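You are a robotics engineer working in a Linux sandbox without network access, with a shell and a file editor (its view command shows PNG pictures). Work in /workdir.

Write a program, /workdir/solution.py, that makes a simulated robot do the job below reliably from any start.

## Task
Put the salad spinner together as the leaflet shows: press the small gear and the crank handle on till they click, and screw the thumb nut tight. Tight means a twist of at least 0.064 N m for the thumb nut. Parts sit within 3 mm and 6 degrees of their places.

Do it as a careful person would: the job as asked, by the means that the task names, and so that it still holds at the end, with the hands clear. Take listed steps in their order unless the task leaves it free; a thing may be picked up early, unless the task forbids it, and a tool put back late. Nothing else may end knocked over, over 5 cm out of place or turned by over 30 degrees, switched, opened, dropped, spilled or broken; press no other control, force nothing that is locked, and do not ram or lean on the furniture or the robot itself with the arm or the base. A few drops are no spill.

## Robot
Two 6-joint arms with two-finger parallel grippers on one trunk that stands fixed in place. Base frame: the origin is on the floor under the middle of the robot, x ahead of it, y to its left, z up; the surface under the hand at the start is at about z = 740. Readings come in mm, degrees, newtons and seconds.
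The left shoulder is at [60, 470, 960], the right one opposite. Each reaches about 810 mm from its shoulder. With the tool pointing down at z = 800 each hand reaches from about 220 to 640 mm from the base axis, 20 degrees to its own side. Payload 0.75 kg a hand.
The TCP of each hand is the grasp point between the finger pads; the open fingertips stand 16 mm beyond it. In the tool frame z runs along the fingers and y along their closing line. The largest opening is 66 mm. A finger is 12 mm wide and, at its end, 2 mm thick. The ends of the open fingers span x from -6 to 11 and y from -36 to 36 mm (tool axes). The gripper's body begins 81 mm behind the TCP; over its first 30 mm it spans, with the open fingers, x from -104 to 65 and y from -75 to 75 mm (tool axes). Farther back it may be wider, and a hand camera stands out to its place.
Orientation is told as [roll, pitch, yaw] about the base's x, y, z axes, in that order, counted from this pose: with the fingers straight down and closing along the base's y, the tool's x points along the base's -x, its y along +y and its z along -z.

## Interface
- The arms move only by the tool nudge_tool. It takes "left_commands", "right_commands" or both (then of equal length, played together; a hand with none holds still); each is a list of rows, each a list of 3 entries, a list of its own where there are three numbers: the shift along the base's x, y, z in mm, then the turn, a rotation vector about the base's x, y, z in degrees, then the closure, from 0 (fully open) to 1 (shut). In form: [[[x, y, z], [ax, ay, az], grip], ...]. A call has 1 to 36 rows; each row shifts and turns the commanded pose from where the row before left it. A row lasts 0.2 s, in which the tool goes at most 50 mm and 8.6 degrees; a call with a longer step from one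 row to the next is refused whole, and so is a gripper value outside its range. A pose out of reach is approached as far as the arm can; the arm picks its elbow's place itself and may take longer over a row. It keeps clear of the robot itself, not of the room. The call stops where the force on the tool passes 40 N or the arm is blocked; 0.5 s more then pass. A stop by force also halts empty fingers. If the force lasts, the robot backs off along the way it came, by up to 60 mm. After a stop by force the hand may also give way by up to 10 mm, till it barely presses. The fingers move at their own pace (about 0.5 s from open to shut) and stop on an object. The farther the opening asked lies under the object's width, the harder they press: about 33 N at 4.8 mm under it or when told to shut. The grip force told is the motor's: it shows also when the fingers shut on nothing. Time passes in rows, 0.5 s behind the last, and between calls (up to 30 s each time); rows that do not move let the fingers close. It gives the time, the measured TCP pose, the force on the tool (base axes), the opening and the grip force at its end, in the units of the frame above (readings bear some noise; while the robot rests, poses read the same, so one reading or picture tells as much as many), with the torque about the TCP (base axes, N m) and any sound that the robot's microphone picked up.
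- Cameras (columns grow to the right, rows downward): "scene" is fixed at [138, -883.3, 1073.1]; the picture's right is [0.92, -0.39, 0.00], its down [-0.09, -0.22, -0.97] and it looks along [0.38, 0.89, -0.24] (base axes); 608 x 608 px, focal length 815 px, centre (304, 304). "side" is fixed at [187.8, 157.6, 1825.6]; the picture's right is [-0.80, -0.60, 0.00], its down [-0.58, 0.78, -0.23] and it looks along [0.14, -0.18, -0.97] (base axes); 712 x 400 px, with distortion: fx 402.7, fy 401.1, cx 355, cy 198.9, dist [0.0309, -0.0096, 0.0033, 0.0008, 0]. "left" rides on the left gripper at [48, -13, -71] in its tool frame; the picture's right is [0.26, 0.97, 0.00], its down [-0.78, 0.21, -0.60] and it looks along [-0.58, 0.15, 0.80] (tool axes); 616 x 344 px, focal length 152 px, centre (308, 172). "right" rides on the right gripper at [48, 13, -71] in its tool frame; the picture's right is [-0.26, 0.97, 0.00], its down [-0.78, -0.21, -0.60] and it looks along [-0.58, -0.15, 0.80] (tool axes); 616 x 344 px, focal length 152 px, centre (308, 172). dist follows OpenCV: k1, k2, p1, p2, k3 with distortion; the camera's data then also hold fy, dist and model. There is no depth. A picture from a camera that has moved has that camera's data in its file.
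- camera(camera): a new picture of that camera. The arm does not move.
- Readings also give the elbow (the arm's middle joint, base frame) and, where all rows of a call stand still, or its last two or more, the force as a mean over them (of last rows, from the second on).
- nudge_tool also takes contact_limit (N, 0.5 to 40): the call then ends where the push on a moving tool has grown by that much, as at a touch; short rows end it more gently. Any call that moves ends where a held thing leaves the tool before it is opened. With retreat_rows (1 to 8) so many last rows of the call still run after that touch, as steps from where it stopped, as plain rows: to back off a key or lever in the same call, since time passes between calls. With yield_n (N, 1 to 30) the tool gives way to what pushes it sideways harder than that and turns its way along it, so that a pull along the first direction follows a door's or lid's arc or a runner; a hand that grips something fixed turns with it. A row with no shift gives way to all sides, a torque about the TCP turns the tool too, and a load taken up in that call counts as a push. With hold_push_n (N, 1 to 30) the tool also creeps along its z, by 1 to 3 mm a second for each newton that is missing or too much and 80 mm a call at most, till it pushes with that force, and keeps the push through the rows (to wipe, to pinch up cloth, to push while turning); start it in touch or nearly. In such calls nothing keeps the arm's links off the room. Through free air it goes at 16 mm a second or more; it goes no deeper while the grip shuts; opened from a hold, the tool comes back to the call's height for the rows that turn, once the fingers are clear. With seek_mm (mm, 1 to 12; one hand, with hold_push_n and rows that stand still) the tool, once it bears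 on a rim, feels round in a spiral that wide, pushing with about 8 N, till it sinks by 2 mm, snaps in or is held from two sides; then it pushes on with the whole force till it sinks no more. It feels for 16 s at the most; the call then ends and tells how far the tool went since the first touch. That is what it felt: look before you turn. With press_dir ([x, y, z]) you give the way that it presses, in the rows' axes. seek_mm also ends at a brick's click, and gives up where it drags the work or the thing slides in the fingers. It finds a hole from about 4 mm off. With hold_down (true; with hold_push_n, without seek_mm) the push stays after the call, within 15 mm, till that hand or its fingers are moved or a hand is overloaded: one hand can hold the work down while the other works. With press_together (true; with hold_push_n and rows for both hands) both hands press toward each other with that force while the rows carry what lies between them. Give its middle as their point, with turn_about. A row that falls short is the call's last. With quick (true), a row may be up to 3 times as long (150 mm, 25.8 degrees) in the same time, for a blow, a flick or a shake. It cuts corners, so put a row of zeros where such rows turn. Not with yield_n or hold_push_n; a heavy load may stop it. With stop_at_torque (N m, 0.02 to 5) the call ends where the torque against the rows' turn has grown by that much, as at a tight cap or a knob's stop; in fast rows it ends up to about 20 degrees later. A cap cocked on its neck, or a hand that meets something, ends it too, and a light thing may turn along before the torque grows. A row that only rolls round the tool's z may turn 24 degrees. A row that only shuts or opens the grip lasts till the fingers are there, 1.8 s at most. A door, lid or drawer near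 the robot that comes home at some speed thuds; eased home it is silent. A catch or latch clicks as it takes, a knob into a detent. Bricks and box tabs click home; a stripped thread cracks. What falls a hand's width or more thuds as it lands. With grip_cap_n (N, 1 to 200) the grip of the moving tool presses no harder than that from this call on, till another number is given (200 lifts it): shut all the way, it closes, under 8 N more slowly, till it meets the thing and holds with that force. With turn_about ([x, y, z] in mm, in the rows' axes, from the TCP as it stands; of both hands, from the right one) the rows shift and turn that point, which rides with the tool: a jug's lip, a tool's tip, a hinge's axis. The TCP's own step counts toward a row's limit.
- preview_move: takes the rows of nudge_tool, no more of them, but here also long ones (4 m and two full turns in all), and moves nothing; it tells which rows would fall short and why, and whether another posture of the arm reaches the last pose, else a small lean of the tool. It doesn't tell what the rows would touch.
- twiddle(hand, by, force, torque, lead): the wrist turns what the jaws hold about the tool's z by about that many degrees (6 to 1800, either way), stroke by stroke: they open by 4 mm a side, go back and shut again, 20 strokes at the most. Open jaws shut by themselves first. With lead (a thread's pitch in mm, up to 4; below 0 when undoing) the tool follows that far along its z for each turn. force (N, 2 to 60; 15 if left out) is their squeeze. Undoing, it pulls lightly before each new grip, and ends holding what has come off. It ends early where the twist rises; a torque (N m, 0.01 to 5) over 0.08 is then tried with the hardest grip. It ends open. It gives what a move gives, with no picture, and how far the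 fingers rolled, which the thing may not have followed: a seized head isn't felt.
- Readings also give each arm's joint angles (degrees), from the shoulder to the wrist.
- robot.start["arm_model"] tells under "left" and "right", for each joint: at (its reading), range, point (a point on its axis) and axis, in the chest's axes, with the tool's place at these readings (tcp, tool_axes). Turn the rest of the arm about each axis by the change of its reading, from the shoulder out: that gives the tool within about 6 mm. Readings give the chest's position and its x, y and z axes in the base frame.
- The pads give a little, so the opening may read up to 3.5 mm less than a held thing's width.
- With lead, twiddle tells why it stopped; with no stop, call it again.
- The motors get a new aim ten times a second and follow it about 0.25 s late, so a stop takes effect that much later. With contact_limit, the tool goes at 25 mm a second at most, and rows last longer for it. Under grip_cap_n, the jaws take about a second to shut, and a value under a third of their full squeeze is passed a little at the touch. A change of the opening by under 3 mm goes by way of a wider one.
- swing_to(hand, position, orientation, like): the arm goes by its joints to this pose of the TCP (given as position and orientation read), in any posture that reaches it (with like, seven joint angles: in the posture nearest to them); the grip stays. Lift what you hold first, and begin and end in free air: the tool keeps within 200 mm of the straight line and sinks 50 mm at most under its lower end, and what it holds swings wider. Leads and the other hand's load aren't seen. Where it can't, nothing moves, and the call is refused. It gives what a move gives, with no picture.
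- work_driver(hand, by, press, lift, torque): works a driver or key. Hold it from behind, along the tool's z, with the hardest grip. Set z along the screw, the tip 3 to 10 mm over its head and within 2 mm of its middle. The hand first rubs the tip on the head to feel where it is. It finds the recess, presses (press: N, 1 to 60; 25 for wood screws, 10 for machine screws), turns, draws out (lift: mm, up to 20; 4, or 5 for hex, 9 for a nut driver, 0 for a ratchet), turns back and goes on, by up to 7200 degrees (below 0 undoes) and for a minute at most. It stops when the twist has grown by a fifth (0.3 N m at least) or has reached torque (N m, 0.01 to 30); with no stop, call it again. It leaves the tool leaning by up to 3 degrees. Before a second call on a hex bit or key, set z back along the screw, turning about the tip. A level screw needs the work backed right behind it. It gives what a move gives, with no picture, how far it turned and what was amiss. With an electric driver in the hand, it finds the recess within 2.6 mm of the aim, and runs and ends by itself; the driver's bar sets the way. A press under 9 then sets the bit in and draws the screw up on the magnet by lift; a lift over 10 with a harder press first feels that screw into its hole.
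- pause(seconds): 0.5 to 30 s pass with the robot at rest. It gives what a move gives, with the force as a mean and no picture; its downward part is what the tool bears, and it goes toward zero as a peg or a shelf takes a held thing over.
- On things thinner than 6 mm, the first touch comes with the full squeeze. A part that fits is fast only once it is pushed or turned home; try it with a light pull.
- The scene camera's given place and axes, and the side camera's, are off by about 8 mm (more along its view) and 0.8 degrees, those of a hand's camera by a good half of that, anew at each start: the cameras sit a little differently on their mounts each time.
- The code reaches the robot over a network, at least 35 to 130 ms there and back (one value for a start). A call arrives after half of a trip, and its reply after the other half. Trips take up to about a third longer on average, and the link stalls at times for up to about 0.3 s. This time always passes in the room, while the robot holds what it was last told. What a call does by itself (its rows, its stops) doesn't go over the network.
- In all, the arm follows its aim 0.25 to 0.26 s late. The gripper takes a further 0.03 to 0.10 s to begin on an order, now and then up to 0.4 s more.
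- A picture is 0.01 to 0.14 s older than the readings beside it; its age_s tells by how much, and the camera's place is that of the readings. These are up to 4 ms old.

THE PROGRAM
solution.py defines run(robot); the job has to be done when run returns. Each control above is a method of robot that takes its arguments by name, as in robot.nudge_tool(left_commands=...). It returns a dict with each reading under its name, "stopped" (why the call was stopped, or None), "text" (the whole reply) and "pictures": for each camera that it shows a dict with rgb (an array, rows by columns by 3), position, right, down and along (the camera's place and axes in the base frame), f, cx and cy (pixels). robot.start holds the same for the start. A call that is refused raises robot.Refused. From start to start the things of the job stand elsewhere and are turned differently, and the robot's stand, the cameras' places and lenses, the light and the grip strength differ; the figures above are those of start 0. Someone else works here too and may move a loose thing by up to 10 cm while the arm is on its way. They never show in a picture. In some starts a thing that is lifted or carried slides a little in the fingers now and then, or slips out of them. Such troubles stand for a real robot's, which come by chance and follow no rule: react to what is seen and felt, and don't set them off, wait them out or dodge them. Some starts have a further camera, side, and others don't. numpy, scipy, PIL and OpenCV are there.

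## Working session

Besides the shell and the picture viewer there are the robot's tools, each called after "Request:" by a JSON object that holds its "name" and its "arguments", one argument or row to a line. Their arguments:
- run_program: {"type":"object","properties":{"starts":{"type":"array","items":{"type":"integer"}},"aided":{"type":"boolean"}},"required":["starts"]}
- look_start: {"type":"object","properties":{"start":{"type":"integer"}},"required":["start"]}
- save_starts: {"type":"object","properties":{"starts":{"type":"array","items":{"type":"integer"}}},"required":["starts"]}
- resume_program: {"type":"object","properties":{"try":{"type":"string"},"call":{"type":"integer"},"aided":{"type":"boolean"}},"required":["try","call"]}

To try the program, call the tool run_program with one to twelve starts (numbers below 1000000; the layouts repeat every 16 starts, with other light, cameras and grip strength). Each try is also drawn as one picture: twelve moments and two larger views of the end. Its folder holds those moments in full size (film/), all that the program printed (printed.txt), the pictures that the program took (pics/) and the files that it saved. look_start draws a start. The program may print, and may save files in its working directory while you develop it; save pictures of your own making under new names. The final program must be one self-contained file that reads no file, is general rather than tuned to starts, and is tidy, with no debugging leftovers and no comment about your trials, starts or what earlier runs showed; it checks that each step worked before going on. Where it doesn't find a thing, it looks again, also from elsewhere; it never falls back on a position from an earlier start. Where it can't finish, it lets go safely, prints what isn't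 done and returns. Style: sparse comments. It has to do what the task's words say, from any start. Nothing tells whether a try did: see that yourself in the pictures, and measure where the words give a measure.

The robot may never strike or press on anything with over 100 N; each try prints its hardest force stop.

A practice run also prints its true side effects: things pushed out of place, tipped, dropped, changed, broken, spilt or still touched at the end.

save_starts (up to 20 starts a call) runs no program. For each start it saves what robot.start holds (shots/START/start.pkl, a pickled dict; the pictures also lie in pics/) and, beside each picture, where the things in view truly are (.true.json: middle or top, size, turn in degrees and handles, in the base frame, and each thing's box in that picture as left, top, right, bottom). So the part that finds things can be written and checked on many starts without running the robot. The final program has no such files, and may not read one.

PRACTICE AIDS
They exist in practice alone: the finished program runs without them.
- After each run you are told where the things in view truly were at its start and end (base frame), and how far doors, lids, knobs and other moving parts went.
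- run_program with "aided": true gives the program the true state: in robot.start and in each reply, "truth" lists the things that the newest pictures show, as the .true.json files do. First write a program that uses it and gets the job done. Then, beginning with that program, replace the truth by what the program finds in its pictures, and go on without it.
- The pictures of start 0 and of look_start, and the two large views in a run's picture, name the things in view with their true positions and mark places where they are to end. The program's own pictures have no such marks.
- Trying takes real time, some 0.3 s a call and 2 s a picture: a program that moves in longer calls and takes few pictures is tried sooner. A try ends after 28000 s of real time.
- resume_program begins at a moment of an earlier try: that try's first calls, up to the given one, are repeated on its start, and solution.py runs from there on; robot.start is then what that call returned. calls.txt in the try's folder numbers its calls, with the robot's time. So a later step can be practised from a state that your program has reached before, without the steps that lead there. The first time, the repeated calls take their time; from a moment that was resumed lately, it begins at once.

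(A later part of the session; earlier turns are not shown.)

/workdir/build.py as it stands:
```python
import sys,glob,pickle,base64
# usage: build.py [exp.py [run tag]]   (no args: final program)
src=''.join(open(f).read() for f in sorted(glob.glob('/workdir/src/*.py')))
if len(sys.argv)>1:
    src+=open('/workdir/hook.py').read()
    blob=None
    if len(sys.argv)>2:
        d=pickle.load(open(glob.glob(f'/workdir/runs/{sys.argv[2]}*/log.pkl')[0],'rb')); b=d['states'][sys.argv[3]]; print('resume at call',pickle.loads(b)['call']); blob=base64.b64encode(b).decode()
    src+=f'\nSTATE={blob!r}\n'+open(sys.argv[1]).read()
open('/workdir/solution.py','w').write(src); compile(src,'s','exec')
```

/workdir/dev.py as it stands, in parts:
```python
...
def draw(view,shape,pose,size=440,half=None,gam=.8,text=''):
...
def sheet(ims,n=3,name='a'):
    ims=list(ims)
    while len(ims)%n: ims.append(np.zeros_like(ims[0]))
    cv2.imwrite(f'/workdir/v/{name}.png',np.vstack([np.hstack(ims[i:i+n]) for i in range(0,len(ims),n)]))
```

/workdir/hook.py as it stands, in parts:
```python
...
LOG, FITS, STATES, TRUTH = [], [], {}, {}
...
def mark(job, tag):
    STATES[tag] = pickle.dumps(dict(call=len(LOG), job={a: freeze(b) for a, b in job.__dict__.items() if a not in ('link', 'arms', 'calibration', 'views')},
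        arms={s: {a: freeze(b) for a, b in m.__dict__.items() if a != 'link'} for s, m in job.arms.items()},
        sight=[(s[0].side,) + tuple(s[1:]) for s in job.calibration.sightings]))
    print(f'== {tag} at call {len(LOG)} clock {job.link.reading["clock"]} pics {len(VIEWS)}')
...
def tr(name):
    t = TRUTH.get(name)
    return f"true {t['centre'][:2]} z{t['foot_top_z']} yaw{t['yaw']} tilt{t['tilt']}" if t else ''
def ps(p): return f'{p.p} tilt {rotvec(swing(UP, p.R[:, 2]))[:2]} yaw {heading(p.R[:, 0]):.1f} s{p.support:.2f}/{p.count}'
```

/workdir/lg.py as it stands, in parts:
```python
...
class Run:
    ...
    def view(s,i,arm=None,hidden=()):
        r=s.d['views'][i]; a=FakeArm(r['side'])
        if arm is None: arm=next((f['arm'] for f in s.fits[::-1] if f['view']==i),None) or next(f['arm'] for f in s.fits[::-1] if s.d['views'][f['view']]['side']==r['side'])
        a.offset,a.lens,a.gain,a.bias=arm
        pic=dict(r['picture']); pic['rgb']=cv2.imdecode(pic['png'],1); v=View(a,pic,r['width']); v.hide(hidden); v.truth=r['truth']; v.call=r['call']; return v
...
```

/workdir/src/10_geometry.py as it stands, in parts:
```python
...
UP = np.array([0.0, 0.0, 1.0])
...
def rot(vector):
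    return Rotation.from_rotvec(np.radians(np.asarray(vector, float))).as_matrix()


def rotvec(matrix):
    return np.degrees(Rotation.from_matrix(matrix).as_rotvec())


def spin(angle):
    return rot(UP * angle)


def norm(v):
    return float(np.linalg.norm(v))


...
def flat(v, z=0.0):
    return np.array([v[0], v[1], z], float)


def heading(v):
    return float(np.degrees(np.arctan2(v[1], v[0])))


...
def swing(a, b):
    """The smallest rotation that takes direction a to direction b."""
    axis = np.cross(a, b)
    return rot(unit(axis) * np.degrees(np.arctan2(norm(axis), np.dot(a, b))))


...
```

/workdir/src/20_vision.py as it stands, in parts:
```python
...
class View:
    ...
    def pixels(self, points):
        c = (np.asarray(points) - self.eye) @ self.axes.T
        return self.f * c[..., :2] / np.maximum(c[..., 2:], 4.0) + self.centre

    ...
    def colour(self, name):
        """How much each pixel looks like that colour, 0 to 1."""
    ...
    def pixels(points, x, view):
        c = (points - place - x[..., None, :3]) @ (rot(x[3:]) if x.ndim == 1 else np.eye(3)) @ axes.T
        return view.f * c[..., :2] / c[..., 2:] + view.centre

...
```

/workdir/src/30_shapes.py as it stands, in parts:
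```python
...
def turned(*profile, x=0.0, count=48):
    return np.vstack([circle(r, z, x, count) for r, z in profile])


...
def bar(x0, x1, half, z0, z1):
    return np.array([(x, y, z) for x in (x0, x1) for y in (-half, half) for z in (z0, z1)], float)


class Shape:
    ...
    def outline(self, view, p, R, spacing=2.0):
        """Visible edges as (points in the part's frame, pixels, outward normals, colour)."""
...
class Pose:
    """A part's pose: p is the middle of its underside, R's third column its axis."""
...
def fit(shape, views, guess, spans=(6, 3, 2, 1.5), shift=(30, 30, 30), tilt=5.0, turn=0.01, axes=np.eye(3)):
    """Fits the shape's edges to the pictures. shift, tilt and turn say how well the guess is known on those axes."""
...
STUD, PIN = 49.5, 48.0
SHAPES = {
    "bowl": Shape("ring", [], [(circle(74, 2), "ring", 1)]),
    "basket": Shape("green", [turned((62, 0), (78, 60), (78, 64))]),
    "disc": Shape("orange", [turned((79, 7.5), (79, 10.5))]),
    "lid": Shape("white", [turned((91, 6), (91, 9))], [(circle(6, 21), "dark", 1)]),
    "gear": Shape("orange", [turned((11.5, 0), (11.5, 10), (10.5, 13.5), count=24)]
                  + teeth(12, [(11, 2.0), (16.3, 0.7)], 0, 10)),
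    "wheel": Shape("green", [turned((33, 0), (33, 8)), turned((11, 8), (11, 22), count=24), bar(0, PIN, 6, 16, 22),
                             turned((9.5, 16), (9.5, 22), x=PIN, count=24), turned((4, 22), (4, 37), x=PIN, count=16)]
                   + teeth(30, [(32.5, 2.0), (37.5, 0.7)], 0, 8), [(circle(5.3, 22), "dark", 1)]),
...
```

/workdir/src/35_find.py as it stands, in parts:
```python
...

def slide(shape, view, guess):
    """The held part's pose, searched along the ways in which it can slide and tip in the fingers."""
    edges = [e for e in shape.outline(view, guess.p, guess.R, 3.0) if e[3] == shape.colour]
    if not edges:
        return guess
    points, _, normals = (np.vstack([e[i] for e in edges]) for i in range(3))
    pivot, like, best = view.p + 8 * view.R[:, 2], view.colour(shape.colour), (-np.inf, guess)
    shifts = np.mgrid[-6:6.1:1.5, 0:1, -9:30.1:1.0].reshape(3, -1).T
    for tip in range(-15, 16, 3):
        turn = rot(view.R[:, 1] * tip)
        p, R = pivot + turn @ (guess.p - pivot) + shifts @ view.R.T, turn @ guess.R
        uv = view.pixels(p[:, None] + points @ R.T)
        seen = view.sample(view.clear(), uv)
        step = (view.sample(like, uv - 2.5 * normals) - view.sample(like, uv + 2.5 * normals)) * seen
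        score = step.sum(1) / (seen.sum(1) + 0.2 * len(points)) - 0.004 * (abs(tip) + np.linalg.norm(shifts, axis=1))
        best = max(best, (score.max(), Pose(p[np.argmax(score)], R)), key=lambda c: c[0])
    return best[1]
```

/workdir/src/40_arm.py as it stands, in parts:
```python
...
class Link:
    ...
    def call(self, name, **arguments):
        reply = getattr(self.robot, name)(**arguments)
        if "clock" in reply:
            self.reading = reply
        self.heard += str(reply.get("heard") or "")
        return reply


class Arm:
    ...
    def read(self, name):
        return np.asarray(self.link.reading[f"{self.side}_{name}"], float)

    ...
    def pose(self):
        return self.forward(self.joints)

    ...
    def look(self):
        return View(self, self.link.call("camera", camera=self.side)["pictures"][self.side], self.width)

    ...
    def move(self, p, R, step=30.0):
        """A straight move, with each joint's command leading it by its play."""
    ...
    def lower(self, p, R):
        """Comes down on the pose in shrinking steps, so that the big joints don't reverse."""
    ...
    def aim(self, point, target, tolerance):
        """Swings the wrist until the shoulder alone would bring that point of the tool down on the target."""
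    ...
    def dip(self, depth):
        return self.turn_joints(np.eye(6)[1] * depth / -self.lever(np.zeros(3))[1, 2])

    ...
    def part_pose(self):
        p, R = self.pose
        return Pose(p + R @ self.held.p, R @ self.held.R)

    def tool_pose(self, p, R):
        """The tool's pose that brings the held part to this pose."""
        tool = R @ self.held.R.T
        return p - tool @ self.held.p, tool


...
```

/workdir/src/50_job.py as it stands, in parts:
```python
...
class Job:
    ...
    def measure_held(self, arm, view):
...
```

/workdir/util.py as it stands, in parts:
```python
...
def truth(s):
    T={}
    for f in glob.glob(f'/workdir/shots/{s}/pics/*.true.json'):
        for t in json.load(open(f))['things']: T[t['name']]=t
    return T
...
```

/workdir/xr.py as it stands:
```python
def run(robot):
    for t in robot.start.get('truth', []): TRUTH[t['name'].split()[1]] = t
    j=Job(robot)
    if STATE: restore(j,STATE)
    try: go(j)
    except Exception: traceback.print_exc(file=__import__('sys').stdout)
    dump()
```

View /workdir/v/a.png

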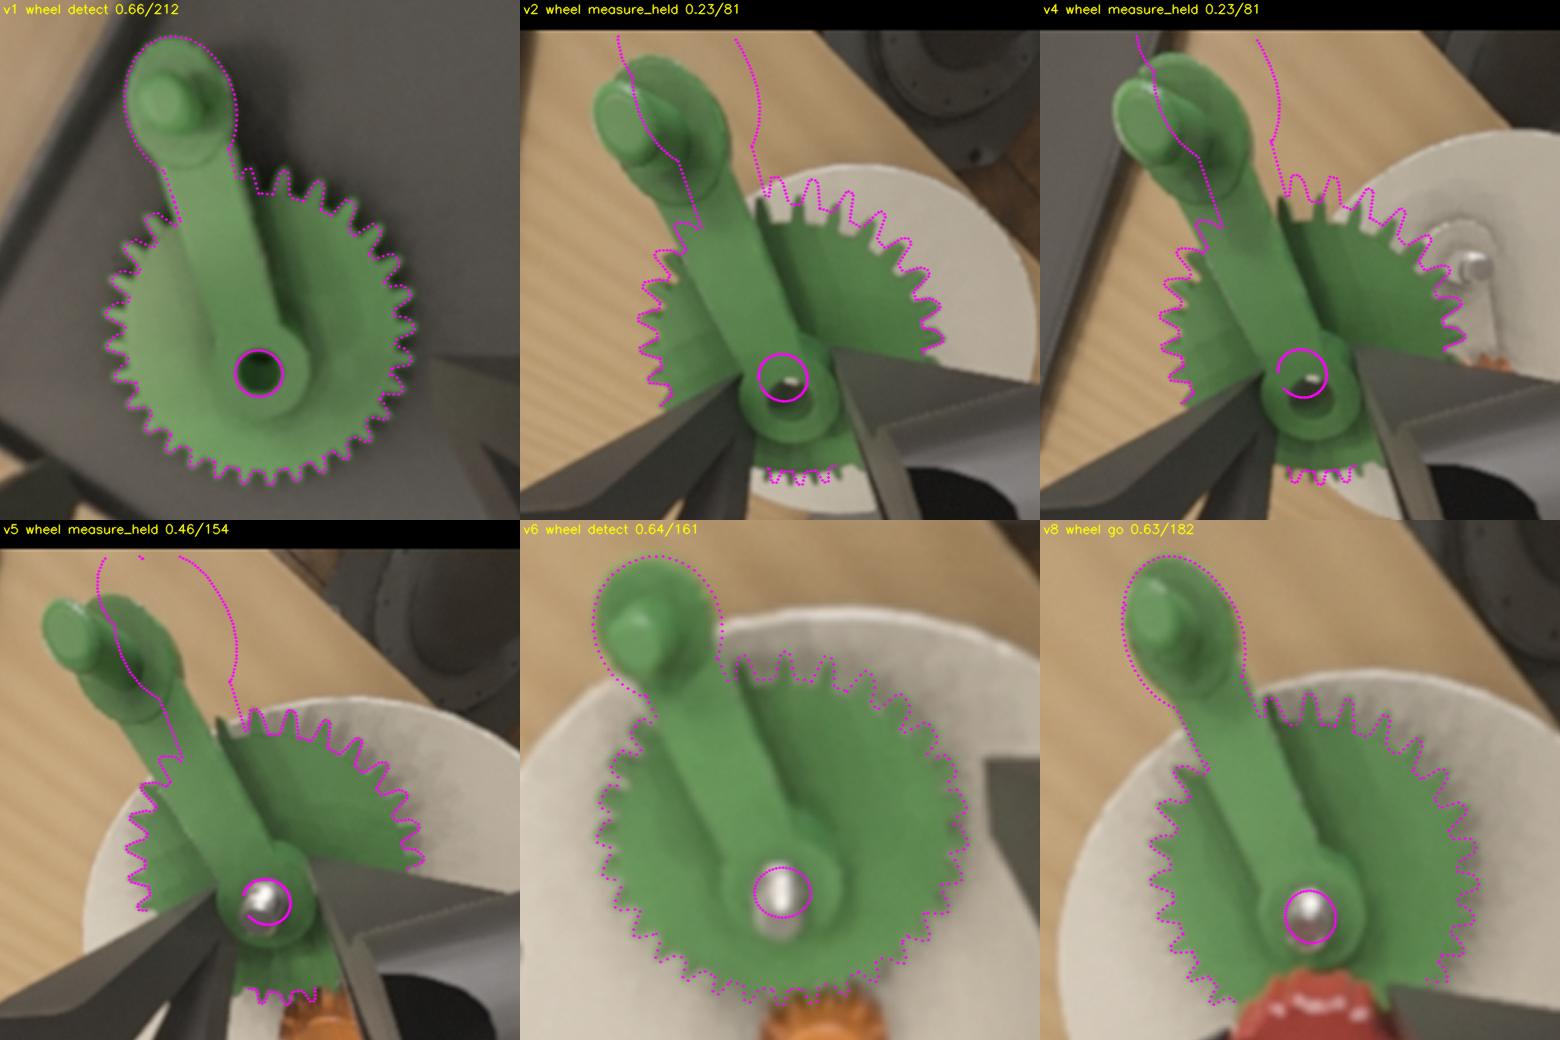

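```bash
cd /workdir && python3 - <<'E'
import re
s=open('src/35_find.py').read()
i=s.index('def slide(')
s=s[:i]+'''def slide(shape, view, guess, turns=(0,)):
    """The held part's pose, searched along the ways in which it can slide, tip and turn in the fingers."""
    edges = [e for e in shape.outline(view, guess.p, guess.R, 4.0) if e[3] == shape.colour]
    if not edges:
        return guess
    points, _, normals = (np.vstack([e[i] for e in edges]) for i in range(3))
    pivot, best = view.p + 8 * view.R[:, 2], (-np.inf, guess)
    like, clear, limit = view.colour(shape.colour), view.clear(), np.array(view.rgb.shape[1::-1]) - 1
    at = lambda image, uv: image[tuple(np.moveaxis(np.clip(np.rint(uv), 0, limit).astype(int), 2, 0)[::-1])]
    shifts = np.mgrid[-6:6.1:1.0, 0:1, -9:30.1:1.5].reshape(3, -1).T
    for tip in range(-15, 16, 3):
        swung = rot(view.R[:, 1] * tip)
        p = pivot + swung @ (guess.p - pivot) + shifts @ view.R.T
        for turn in turns:
            R = swung @ guess.R @ spin(turn)
            uv = view.pixels(p[:, None] + points @ R.T)
            seen = at(clear, uv)
            step = (at(like, uv - 2.5 * normals) - at(like, uv + 2.5 * normals)) * seen
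            score = step.sum(1) / (seen.sum(1) + 0.2 * len(points)) - 0.004 * (abs(tip) + np.linalg.norm(shifts, axis=1))
            best = max(best, (score.max(), Pose(p[np.argmax(score)], R)), key=lambda c: c[0])
    return best[1]
'''
open('src/35_find.py','w').write(s)
E
cat > t19.py <<'E'
from lg import *
r=Run('016')
ims=[]
f0=r.fits[3]; v=r.view(f0['view'],f0['arm'])
free=r.fits[2]
# held prior: from the print
held=Pose([4.3,0,25.6],None)
for k in (3,6,9,12):
    f=r.fits[k]; v=r.view(f['view'],f['arm'])
    if k==3:
        Rw=spin(-129.7); heldR=v.R.T@Rw
    g=Pose(v.p+v.R@held.p,v.R@heldR)
    t=time.time(); s=slide(SHAPES['wheel'],v,g,range(-16,17,2)); t=time.time()-t
    p=fit(SHAPES['wheel'],[v],s,(3,2,1.5),(3,1,3),(1.,3.),3.,spin(heading(v.R[:,1])-90))
    print(t,s.p,heading(s.R[:,0]),p.p,rotvec(swing(UP,p.R[:,2])),heading(p.R[:,0]),p.support,v.R.T@(p.p-v.p),[ (t['centre'],t['foot_top_z'],t['yaw'],t['tilt']) for n,t in v.truth.items() if n=='wheel'])
    ims.append(draw(v,SHAPES['wheel'],p,700))
sheet(ims,2)
E
python3 t19.py
```

```text
2.7217094898223877 [359.16 -46.01 901.7 ] -125.69999999999999 [359.57 -45.82 902.31] [ 0.79 -1.22  0.  ] -125.32048775069852 0.6965317919075145 [ 2.9  -0.2  26.48] [([350.0, -49.0, 920.0], [900.0, 940.0], -125.0, 1)]
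2.7292914390563965 [316.77  -9.24 898.89] -124.66433878745367 [317.11  -9.04 899.59] [-5.77  3.94  0.  ] -124.36282951158526 0.6666666666666666 [ 3.04 -0.13 26.36] [([309.0, -11.0, 918.0], [893.0, 942.0], -124.0, 7)]
2.6651744842529297 [401.42 -69.87 896.8 ] -123.02149360831656 [401.22 -70.26 897.94] [-5.88  5.05  0.  ] -124.38594892604647 0.7369942196531792 [ 2.97 -0.09 26.24] [([394.0, -71.0, 916.0], [891.0, 941.0], -124.0, 8)]
2.9745562076568604 [357.63 -41.09 842.7 ] -117.59576892401147 [357.77 -40.99 842.3 ] [-0.73 -0.4   0.  ] -116.6736289161568 0.532394366197183 [ 2.26 -0.04 24.92] [([350.0, -45.0, 860.0], [840.0, 880.0], -116.0, 1)]
```

View /workdir/v/a.png

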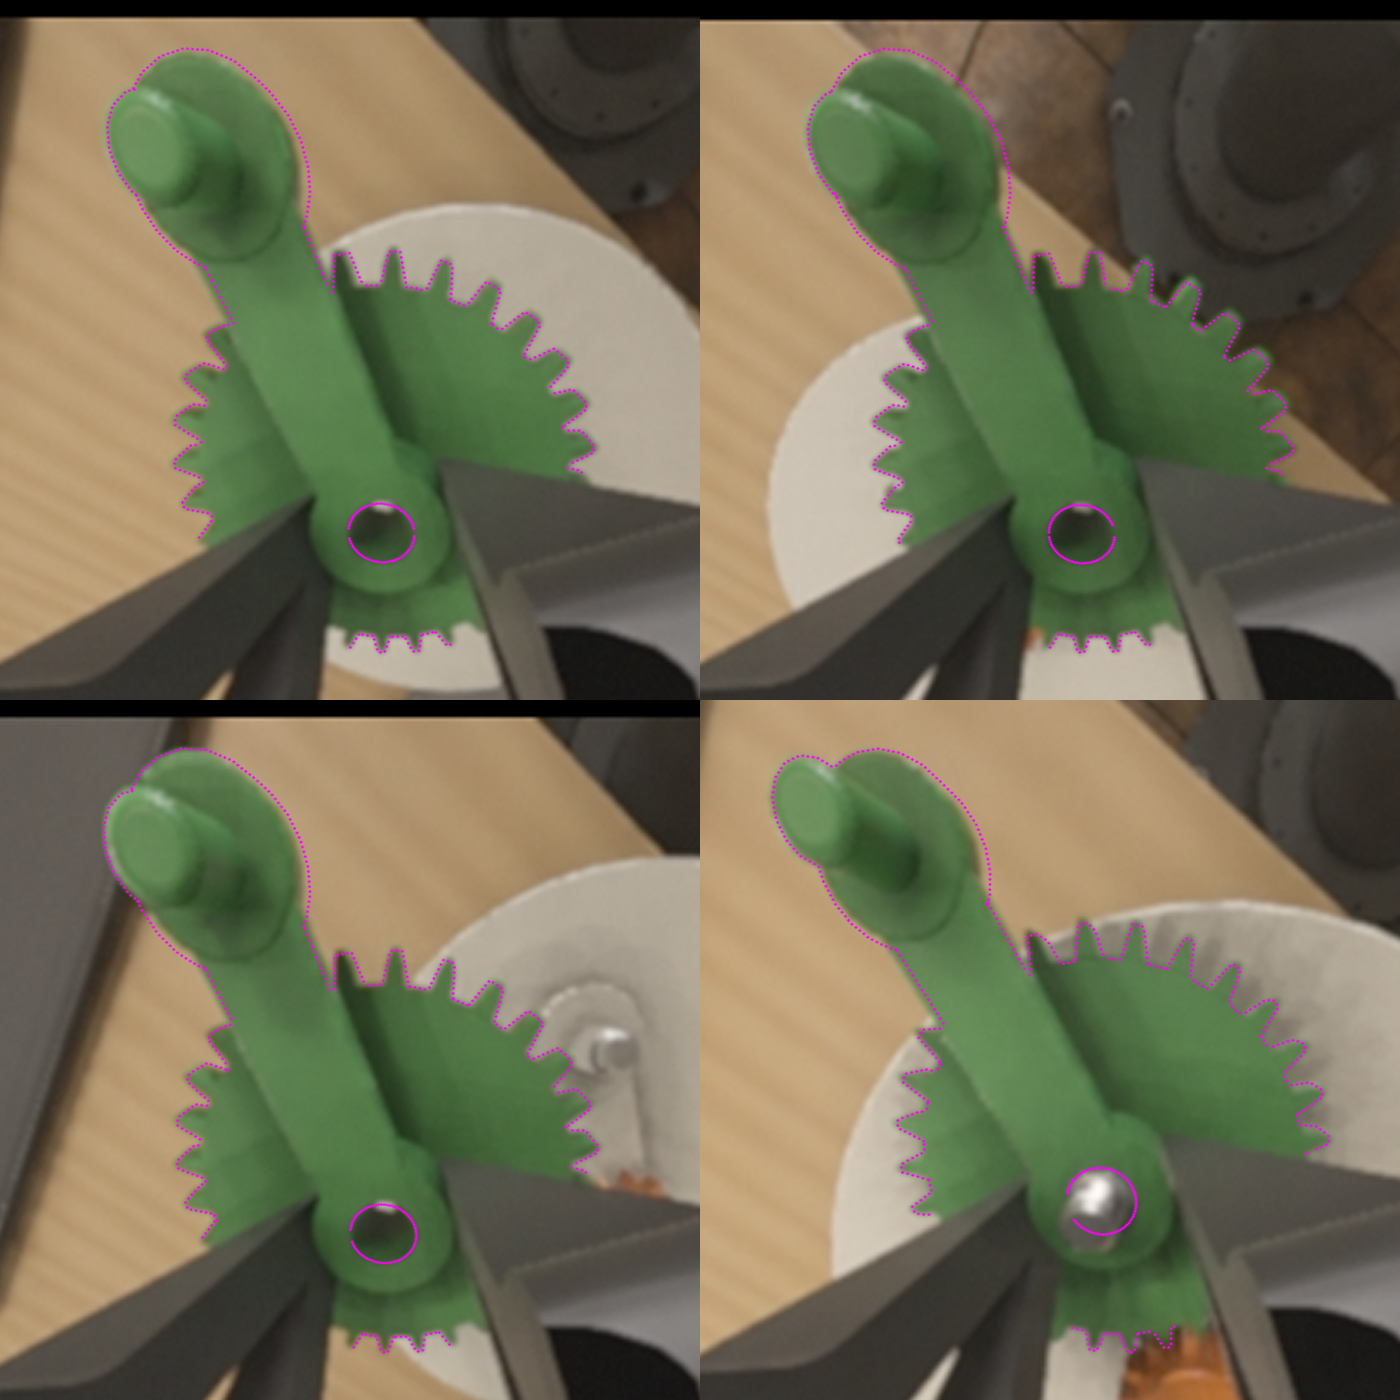

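```bash
cd /workdir && python3 - <<'E'
s=open('src/30_shapes.py').read()
s=s.replace("bar(0, PIN, 6, 16, 22),","bar(0, PIN + 3, 5.7, 16, 22),").replace("turned((9.5, 16), (9.5, 22), x=PIN, count=24)","turned((9.2, 21), (9.2, 22), x=PIN, count=24)")
open('src/30_shapes.py','w').write(s)
E
cat xr.py - > x8.py <<'E'
def go(j):
    arm=j.arms['right']
    for k in range(4):
        r=j.link.call('twiddle',hand='right',by=360 if k==0 else 1080,force=12,torque=0.075,lead=1.25)
        print(r['text']); print({a:b for a,b in r.items() if not a.startswith(('left','right','chest','text','truth','pictures'))})
        v=arm.look(); print(arm.pose[0],tr('nut'),tr('wheel'),tr('lid'))
E
python3 build.py x8.py 016 'nut on'
```

```text
resume at call 74
```

Request:
{"name": "resume_program", "arguments": {
  "try": "016_start4",
  "call": 266,
  "aided": true
}}

```text
start 4: the program ran to its end; ended at 352 s after 8 calls; force stops 0; side effects: none; picture: runs/017_start4/film.png
truly, at the start (base frame, mm): spinner bowl middle [420.0, -29.0, 783.0], turned 83.0 degrees; spinner basket middle [429.0, 288.0, 776.0], turned -89.0 degrees; drive disc middle [584.0, 187.0, 766.0], turned -89.0 degrees; spinner lid middle [552.0, -310.0, 771.0], turned -90.0 degrees; crank wheel middle [372.0, -429.0, 762.0], turned 149.0 degrees; small gear middle [306.0, -170.0, 747.0], turned -55.0 degrees; thumb nut middle [422.0, -301.0, 751.0], turned -22.0 degrees; crank handle middle [334.0, -263.0, 759.0], turned -91.0 degrees; black parts tray middle [490.0, -355.0, 746.0], turned -90.0 degrees; grey parts tray middle [505.0, 240.0, 746.0], turned -89.0 degrees; green napkin middle [497.0, -686.0, 758.0]
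truly, at the end (base frame, mm): spinner bowl middle [383.0, 3.0, 783.0], turned 86.0 degrees; spinner basket middle [383.0, 4.0, 781.0], turned -118.0 degrees; drive disc middle [383.0, 4.0, 829.0], turned -116.0 degrees; spinner lid middle [384.0, 5.0, 847.0], turned -126.0 degrees; crank wheel middle [349.0, -44.0, 859.0], turned -126.0 degrees; small gear middle [383.0, 4.0, 848.0], turned 9.0 degrees; thumb nut middle [350.0, 35.0, 836.0], turned -132.0 degrees; crank handle middle [334.0, -263.0, 759.0], turned -91.0 degrees; grey parts tray middle [505.0, 240.0, 746.0], turned -89.0 degrees; black parts tray middle [490.0, -355.0, 746.0], turned -90.0 degrees
1.0, 878.0] yaw-126.0 tilt0 true [384.0, 5.0] z[820.0, 874.0] yaw-126.0 tilt0
   [5] fingers rolled: 0.0
   [5] strokes: 0
   [5] stopped: the jaws are shut, and hold nothing
clock: 349.1
left_position: [292.4, 358.7, 1017.7]
left_orientation: [1.9, -0.8, 0.3]
left_ft_force: [0.4, -1.0, -0.2]
left_mean force: [-0.05, 0.0, 0.06]
left_torque: [-0.02, 0.0, -0.01]
left_gripper_width: 65.7
left_grasp_force: 0.1
left_joint angles: [27.2, -18.4, 0.0, 117.3, -2.1, 81.4, 27.8]
left_elbow: [26.8, 489.7, 1266.3]
right_position: [352.6, -30.3, 892.0]
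right_orientation: [1.7, -0.1, -19.3]
right_ft_force: [0.0, 0.0, -0.4]
right_mean force: [-0.27, -0.13, 0.35]
right_torque: [0.02, 0.03, -0.02]
right_gripper_width: 0.2
right_grasp_force: 19.2
right_joint angles: [56.2, 37.7, 0.0, 65.7, 0.4, 75.0, 75.3]
right_elbow: [185.6, -277.7, 1161.0]
chest position: [0.1, 0.1, 960.0]
chest axes: [[1.0, 0.0, 0.0], [0.0, 1.0, 0.0], [0.0, 0.0, 1.0]]
fingers rolled: 0.0
strokes: 0
stopped: the jaws are shut, and hold nothing
{'stopped': 'the jaws are shut, and hold nothing', 'clock': 349.1, 'fingers rolled': 0.0, 'strokes': 0}
[357.18 -35.18 891.37] true [350.0, 35.0] z[829.0, 843.0] yaw-132.0 tilt0 true [349.0, -44.0] z[841.0, 878.0] yaw-126.0 tilt0 true [384.0, 5.0] z[820.0, 874.0] yaw-126.0 tilt0
   [7] fingers rolled: 0.0
   [7] strokes: 0
   [7] stopped: the jaws are shut, and hold nothing
clock: 351.4
left_position: [292.4, 358.7, 1017.7]
left_orientation: [1.9, -0.8, 0.3]
left_ft_force: [-0.5, 0.0, 1.2]
left_mean force: [0.16, -0.06, -0.05]
left_torque: [0.01, -0.03, 0.02]
left_gripper_width: 65.7
left_grasp_force: 0.0
left_joint angles: [27.2, -18.4, 0.0, 117.3, -2.1, 81.4, 27.8]
left_elbow: [26.8, 489.7, 1266.3]
right_position: [352.6, -30.4, 891.9]
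right_orientation: [1.7, -0.1, -19.3]
right_ft_force: [0.0, 0.3, 1.6]
right_mean force: [-0.22, -0.09, 0.38]
right_torque: [0.0, 0.01, 0.01]
right_gripper_width: 0.2
right_grasp_force: 19.7
right_joint angles: [56.2, 37.7, 0.0, 65.7, 0.4, 75.0, 75.3]
right_elbow: [187.9, -279.6, 1157.3]
chest position: [0.1, 0.1, 960.0]
chest axes: [[1.0, 0.0, 0.0], [0.0, 1.0, 0.0], [0.0, 0.0, 1.0]]
fingers rolled: 0.0
strokes: 0
stopped: the jaws are shut, and hold nothing
{'stopped': 'the jaws are shut, and hold nothing', 'clock': 351.4, 'fingers rolled': 0.0, 'strokes': 0}
[357.18 -35.29 891.28] true [350.0, 35.0] z[829.0, 843.0] yaw-132.0 tilt0 true [349.0, -44.0] z[841.0, 878.0] yaw-126.0 tilt0 true [384.0, 5.0] z[820.0, 874.0] yaw-126.0 tilt0
```

```bash
cd /workdir && grep -v "^left\|^chest" runs/017*/printed.txt | head -48 | cut -c1-250; cat > t19.py <<'E'
from lg import *
r=Run('016'); q=Run('017')
im=lambda R,i: cv2.imdecode(R.d['views'][i]['picture']['png'],1)[...,::-1]
sheet([cv2.resize(x[20:230,200:460],None,fx=2.6,fy=2.6,interpolation=cv2.INTER_CUBIC) for x in (im(r,8),im(r,9),im(r,10),im(q,0))],2)
E
python3 t19.py
```

```text
   [1] fingers rolled: 150.0
   [1] strokes: 2
   [1] stopped: the grip shut on nothing
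clock: 344.4
right_position: [352.6, -30.1, 892.4]
right_orientation: [1.7, -0.1, -19.3]
right_ft_force: [-0.1, -0.7, 0.6]
right_mean force: [-0.05, 0.13, 0.73]
right_torque: [-0.03, 0.02, 0.03]
right_gripper_width: 0.2
right_grasp_force: 19.0
right_joint angles: [56.2, 37.6, 0.0, 65.7, 0.4, 75.0, 75.3]
right_elbow: [185.6, -277.7, 1161.0]
fingers rolled: 150.0
strokes: 2
stopped: the grip shut on nothing
{'stopped': 'the grip shut on nothing', 'clock': 344.4, 'fingers rolled': 150.0, 'strokes': 2}
[357.18 -34.98 891.77] true [350.0, 35.0] z[829.0, 843.0] yaw-132.0 tilt0 true [349.0, -44.0] z[841.0, 878.0] yaw-126.0 tilt0 true [384.0, 5.0] z[820.0, 874.0] yaw-126.0 tilt0
   [3] fingers rolled: 0.0
   [3] strokes: 0
   [3] stopped: the jaws are shut, and hold nothing
clock: 346.7
right_position: [352.6, -30.2, 892.2]
right_orientation: [1.7, -0.1, -19.3]
right_ft_force: [-0.3, -0.2, 0.1]
right_mean force: [-0.31, -0.14, 0.55]
right_torque: [0.02, 0.02, 0.01]
right_gripper_width: 0.2
right_grasp_force: 19.1
right_joint angles: [56.2, 37.7, 0.0, 65.7, 0.4, 75.0, 75.3]
right_elbow: [185.6, -277.7, 1161.0]
fingers rolled: 0.0
strokes: 0
stopped: the jaws are shut, and hold nothing
{'stopped': 'the jaws are shut, and hold nothing', 'clock': 346.7, 'fingers rolled': 0.0, 'strokes': 0}
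[357.18 -35.08 891.57] true [350.0, 35.0] z[829.0, 843.0] yaw-132.0 tilt0 true [349.0, -44.0] z[841.0, 878.0] yaw-126.0 tilt0 true [384.0, 5.0] z[820.0, 874.0] yaw-126.0 tilt0
   [5] fingers rolled: 0.0
   [5] strokes: 0
   [5] stopped: the jaws are shut, and hold nothing
clock: 349.1
right_position: [352.6, -30.3, 892.0]
right_orientation: [1.7, -0.1, -19.3]
right_ft_force: [0.0, 0.0, -0.4]
right_mean force: [-0.27, -0.13, 0.35]
right_torque: [0.02, 0.03, -0.02]
right_gripper_width: 0.2
right_grasp_force: 19.2
right_joint angles: [56.2, 37.7, 0.0, 65.7, 0.4, 75.0, 75.3]
```

View /workdir/v/a.png

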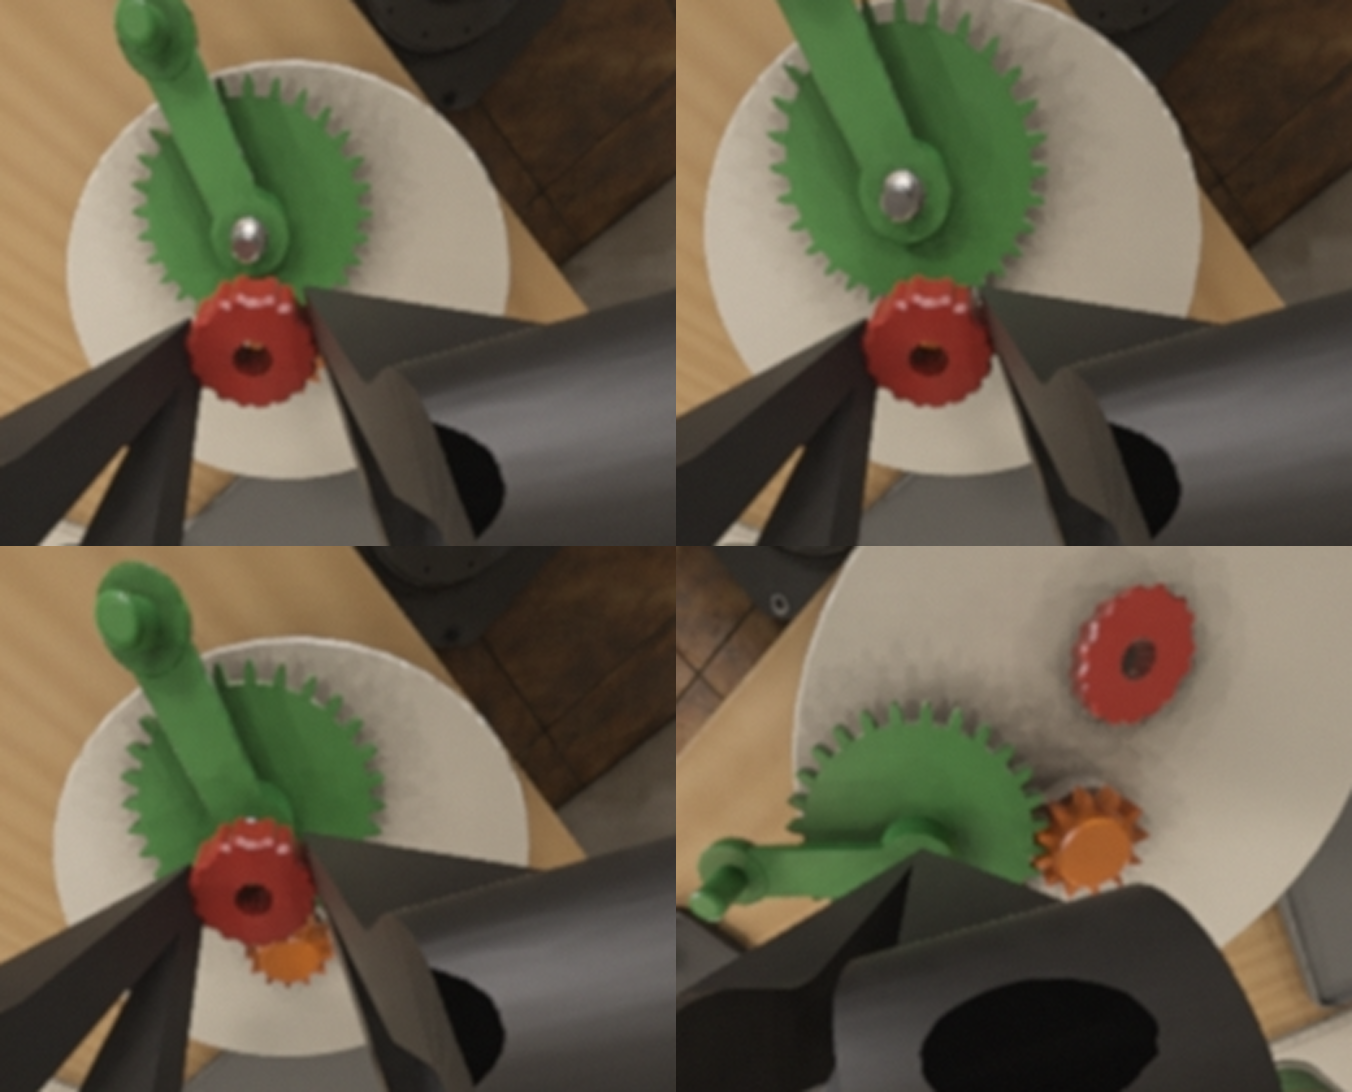

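View /workdir/runs/017_start4/film.png

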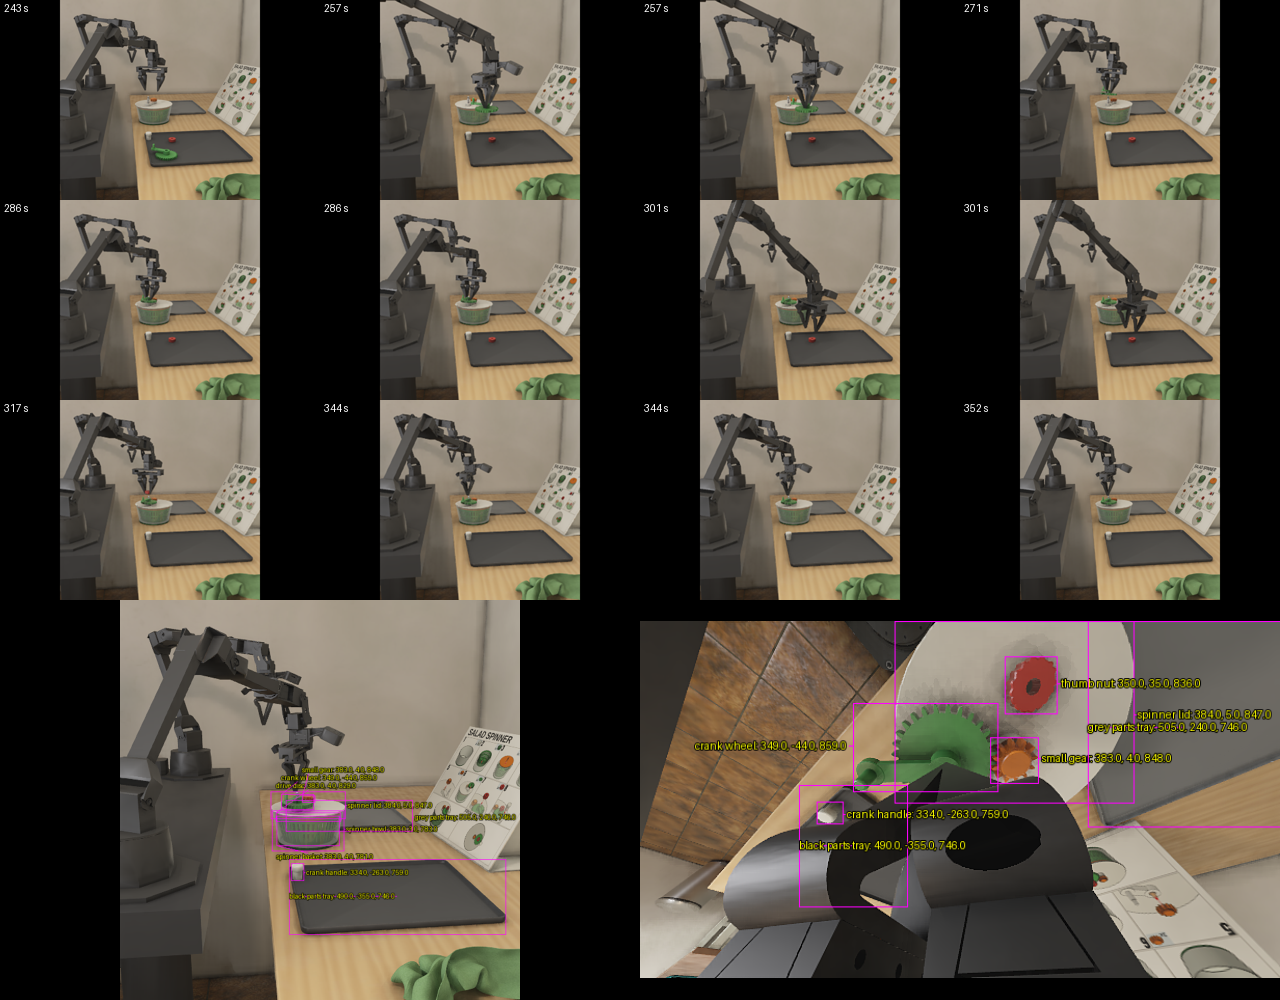

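```bash
cd /workdir && cat xr.py - > x8.py <<'E'
Z=[[0,0,0],[0,0,0],1.0]
def st(j,arm,r=None):
    print('  ',ps(arm.part_pose())[:62],arm.read('ft_force'),arm.width,tr('nut'),tr('lid'))
def go(j):
    arm=j.arms['right']
    r=j.link.call('nudge_tool',right_commands=[Z]*4,hold_push_n=6,seek_mm=4); st(j,arm)
    v=arm.look(); print(ps(j.measure_held(arm,v)),arm.held.p); st(j,arm)
    for k in range(3):
        r=j.link.call('nudge_tool',right_commands=[[[0,0,0],[0,0,-12],1.0]]*5,hold_push_n=4); st(j,arm)
    v=arm.look(); st(j,arm)
E
python3 build.py x8.py 016 'nut on'
```

```text
resume at call 74
```

Request:
{"name": "resume_program", "arguments": {
  "try": "016_start4",
  "call": 266,
  "aided": true
}}

```text
start 4: the program ran to its end; ended at 346 s after 6 calls; force stops 0; side effects: sp nut is still touched; sp lid is still touched; picture: runs/018_start4/film.png
truly, at the start (base frame, mm): spinner bowl middle [420.0, -29.0, 783.0], turned 83.0 degrees; spinner basket middle [429.0, 288.0, 776.0], turned -89.0 degrees; drive disc middle [584.0, 187.0, 766.0], turned -89.0 degrees; spinner lid middle [552.0, -310.0, 771.0], turned -90.0 degrees; crank wheel middle [372.0, -429.0, 762.0], turned 149.0 degrees; small gear middle [306.0, -170.0, 747.0], turned -55.0 degrees; thumb nut middle [422.0, -301.0, 751.0], turned -22.0 degrees; crank handle middle [334.0, -263.0, 759.0], turned -91.0 degrees; black parts tray middle [490.0, -355.0, 746.0], turned -90.0 degrees; grey parts tray middle [505.0, 240.0, 746.0], turned -89.0 degrees; green napkin middle [497.0, -686.0, 758.0]
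truly, at the end (base frame, mm): spinner bowl middle [385.0, 19.0, 783.0], turned 77.0 degrees; spinner basket middle [385.0, 19.0, 781.0], turned -126.0 degrees; drive disc middle [385.0, 20.0, 829.0], turned -125.0 degrees; spinner lid middle [386.0, 20.0, 847.0], turned -137.0 degrees; crank wheel middle [342.0, -21.0, 859.0], turned -137.0 degrees; small gear middle [385.0, 20.0, 848.0], turned 0.0 degrees; thumb nut middle [354.0, -32.0, 874.0], turned -165.0 degrees; crank handle middle [334.0, -263.0, 759.0], turned -91.0 degrees; grey parts tray middle [506.0, 244.0, 746.0], turned -89.0 degrees; black parts tray middle [490.0, -355.0, 746.0], turned -90.0 degrees
   [1] the right tool went since the first touch: [0.5, 5.1, -2.0]
   [359.26 -28.8  868.63] tilt [ 2.13 -1.25] yaw 30.9 s0.00/0 [-1.9  0.3  5.9] 25.9 true [356.0, -24.0] z[870.0, 889.0] yaw10.0 tilt7 true [383.0, 5.0] z[819.0, 874.0] yaw-125.0 tilt0
[360.15 -27.76 871.61] tilt [ 1.67 -0.92] yaw 30.8 s0.72/31 [ 0.    0.   19.04]
   [360.   -28.14 871.54] tilt [ 1.69 -0.89] yaw 30.9 s0.00/0 [-1.9  0.3  5.9] 25.9 true [356.0, -24.0] z[870.0, 889.0] yaw10.0 tilt7 true [382.0, 5.0] z[820.0, 874.0] yaw-125.0 tilt0
   [366.55 -36.3  871.7 ] tilt [-0.31 -1.83] yaw -29.3 s0.00/0 [-3.7 -7.5  3.9] 25.9 true [362.0, -32.0] z[871.0, 889.0] yaw-50.0 tilt7 true [382.0, 3.0] z[820.0, 874.0] yaw-126.0 tilt0
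   [368.68 -44.72 868.82] tilt [-3.35 -1.06] yaw -88.7 s0.00/0 [ -7.  -14.4  10.4] 25.9 true [365.0, -40.0] z[868.0, 886.0] yaw-109.0 tilt5 true [382.0, 5.0] z[819.0, 874.0] yaw-129.0 tilt0
   [5] right hand out of reach, approached as far as the arm can: row 5 (row 5: joint 6 at its end (1 is at the shoulder); short by 0.0 mm and 3.0 degrees)
   [357.23 -37.46 866.34] tilt [-3.6   1.68] yaw -144.9 s0.00/0 [ -7.9 -10.5   6.4] 25.9 true [354.0, -32.0] z[865.0, 883.0] yaw-165.0 tilt5 true [386.0, 20.0] z[819.0, 874.0] yaw-137.0 tilt0
   [357.23 -37.46 866.34] tilt [-3.6   1.68] yaw -144.9 s0.00/0 [ -7.9 -10.5   6.4] 25.9 true [354.0, -32.0] z[865.0, 883.0] yaw-165.0 tilt5 true [386.0, 20.0] z[819.0, 874.0] yaw-137.0 tilt0
```

```bash
cd /workdir && cat xr.py - > x8.py <<'E'
def go(j):
    arm=j.arms['right']; wheel=j.parts['wheel']
    Q=spin(heading(arm.part_pose().R[:,0]))
    def see(tag):
        v=arm.look(); h=j.measure_held(arm,v); w=fit(SHAPES['wheel'],[v],wheel,(4,2,1.5),(5,5,2),.3,3.)
        top=w.at(0,33); print(tag,'rel',h.p-top,'held',arm.held.p,f'{h.support:.2f} {w.support:.2f}','top',top,arm.read('ft_force'),tr('nut'),tr('lid')[:18]); return top
    top=see('now')
    for off in ((0,0),(0,-1),(1,0),(-1,0),(0,1),(0,0)):
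        arm.move(*arm.tool_pose(top+UP*14,Q),8.); arm.lower(*arm.tool_pose(top+UP*5,Q))
        top=see('hover')
        arm.aim(arm.held.p,top+flat(off),.3); print('  aimed',arm.part_pose().p-top,off)
        arm.dip(arm.part_pose().p[2]-top[2]+1); print('  dip1',arm.part_pose().p-top,arm.read('ft_force'),tr('nut'))
        arm.dip(3); print('  dip2',arm.part_pose().p-top,arm.read('ft_force'),tr('nut'))
        see('down'); mark(j,f'down{len(STATES)}')
E
python3 build.py x8.py 016 'nut on'
```

```text
resume at call 74
```

Request:
{"name": "resume_program", "arguments": {
  "try": "016_start4",
  "call": 266,
  "aided": true
}}

```text
start 4: the program ran to its end; ended at 374 s after 66 calls; force stops 0; side effects: sp nut is still touched; picture: runs/019_start4/film.png
truly, at the start (base frame, mm): spinner bowl middle [420.0, -29.0, 783.0], turned 83.0 degrees; spinner basket middle [429.0, 288.0, 776.0], turned -89.0 degrees; drive disc middle [584.0, 187.0, 766.0], turned -89.0 degrees; spinner lid middle [552.0, -310.0, 771.0], turned -90.0 degrees; crank wheel middle [372.0, -429.0, 762.0], turned 149.0 degrees; small gear middle [306.0, -170.0, 747.0], turned -55.0 degrees; thumb nut middle [422.0, -301.0, 751.0], turned -22.0 degrees; crank handle middle [334.0, -263.0, 759.0], turned -91.0 degrees; black parts tray middle [490.0, -355.0, 746.0], turned -90.0 degrees; grey parts tray middle [505.0, 240.0, 746.0], turned -89.0 degrees; green napkin middle [497.0, -686.0, 758.0]
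truly, at the end (base frame, mm): spinner bowl middle [383.0, 3.0, 783.0], turned 86.0 degrees; spinner basket middle [383.0, 4.0, 781.0], turned -118.0 degrees; drive disc middle [382.0, 3.0, 832.0], turned -117.0 degrees; spinner lid middle [381.0, 3.0, 850.0], turned -127.0 degrees; crank wheel middle [345.0, -45.0, 862.0], turned -126.0 degrees; small gear middle [382.0, 3.0, 851.0], turned 8.0 degrees; thumb nut middle [351.0, -37.0, 881.0], turned 10.0 degrees; crank handle middle [334.0, -263.0, 759.0], turned -91.0 degrees; grey parts tray middle [505.0, 240.0, 746.0], turned -89.0 degrees; black parts tray middle [490.0, -355.0, 746.0], turned -90.0 degrees
0, 885.0] yaw9.0 tilt0 true [381.0, 4.0] 
== down1 at call 22 clock 339.0 pics 5
hover rel [ 0.95 -0.9   5.28] held [ 0.37  0.11 18.31] 0.81 0.21 top [355.34 -39.76 872.32] [ 2.6  3.1 -0.8] true [353.0, -36.0] z[877.0, 892.0] yaw9.0 tilt0 true [383.0, 5.0] 
  aimed [1.53 0.31 1.77] (1, 0)
  dip1 [ 1.1  -0.04  1.57] [-1.3 -1.2 -1.6] true [353.0, -35.0] z[873.0, 888.0] yaw9.0 tilt1
  dip2 [ 0.99 -0.04  0.48] [0.6 2.2 1. ] true [353.0, -35.0] z[873.0, 887.0] yaw9.0 tilt1
down rel [-0.36 -0.11 -2.5 ] held [ 0.38  0.1  18.23] 0.70 0.41 top [356.79 -39.32 875.54] [0.6 2.2 1. ] true [353.0, -35.0] z[873.0, 887.0] yaw9.0 tilt1 true [383.0, 6.0] 
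== down2 at call 36 clock 350.2 pics 7
hover rel [-1.4  -0.18  2.08] held [ 0.37  0.06 18.29] 0.72 0.25 top [355.5  -39.88 875.74] [0.4 1.1 0.6] true [350.0, -36.0] z[877.0, 892.0] yaw9.0 tilt1 true [380.0, 5.0] 
  aimed [-0.98 -0.28 -1.31] (-1, 0)
  dip1 [-1.79 -1.76 -1.2 ] [ 5.   7.2 -4.9] true [350.0, -37.0] z[874.0, 889.0] yaw9.0 tilt1
  dip2 [-1.96 -1.61 -3.7 ] [2.7 2.2 1.8] true [350.0, -37.0] z[872.0, 886.0] yaw9.0 tilt1
down rel [-0.97  0.22 -2.79] held [ 0.38 -0.06 18.45] 0.77 0.36 top [354.9  -41.5  874.44] [2.7 2.2 1.8] true [350.0, -37.0] z[871.0, 886.0] yaw9.0 tilt1 true [381.0, 3.0] 
== down3 at call 45 clock 357.0 pics 9
hover rel [0.75 0.17 6.41] held [ 0.29 -0.1  18.59] 0.81 0.20 top [356.15 -39.46 872.91] [0.9 3.1 0.9] true [353.0, -35.0] z[879.0, 894.0] yaw9.0 tilt0 true [384.0, 5.0] 
  aimed [0.35 1.63 4.41] (0, 1)
  dip1 [0.59 2.41 2.3 ] [-1.2 -1.9  2.4] true [353.0, -33.0] z[875.0, 889.0] yaw9.0 tilt1
  dip2 [ 0.4   1.27 -0.09] [-0.3 -1.1  3.5] true [353.0, -34.0] z[872.0, 887.0] yaw9.0 tilt2
down rel [-0.69 -0.4  -2.71] held [ 0.16 -0.02 18.56] 0.77 0.43 top [357.52 -37.21 875.4 ] [-0.3 -1.1  3.5] true [353.0, -34.0] z[872.0, 887.0] yaw9.0 tilt2 true [384.0, 7.0] 
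== down4 at call 55 clock 365.1 pics 11
hover rel [-0.09  0.18 -3.67] held [ 0.11 -0.02 18.49] 0.79 0.49 top [356.37 -39.89 877.05] [0.2 1.2 1. ] true [352.0, -35.0] z[873.0, 888.0] yaw9.0 tilt0 true [383.0, 5.0] 
  aimed [-0.86 -0.73 -6.18] (0, 0)
  dip1 [-0.27 -0.17  0.09] [ 7.4 10.4 -3.9] true [352.0, -35.0] z[877.0, 892.0] yaw10.0 tilt1
  dip2 [-1.91 -2.   -3.09] [1.5 1.3 0.5] true [351.0, -37.0] z[874.0, 888.0] yaw10.0 tilt0
down rel [-0.75  0.21 -2.72] held [ 0.14 -0.02 18.6 ] 0.77 0.41 top [355.25 -41.58 876.53] [1.5 1.3 0.5] true [351.0, -37.0] z[874.0, 888.0] yaw10.0 tilt0 true [381.0, 3.0] 
== down5 at call 66 clock 373.6 pics 13
```

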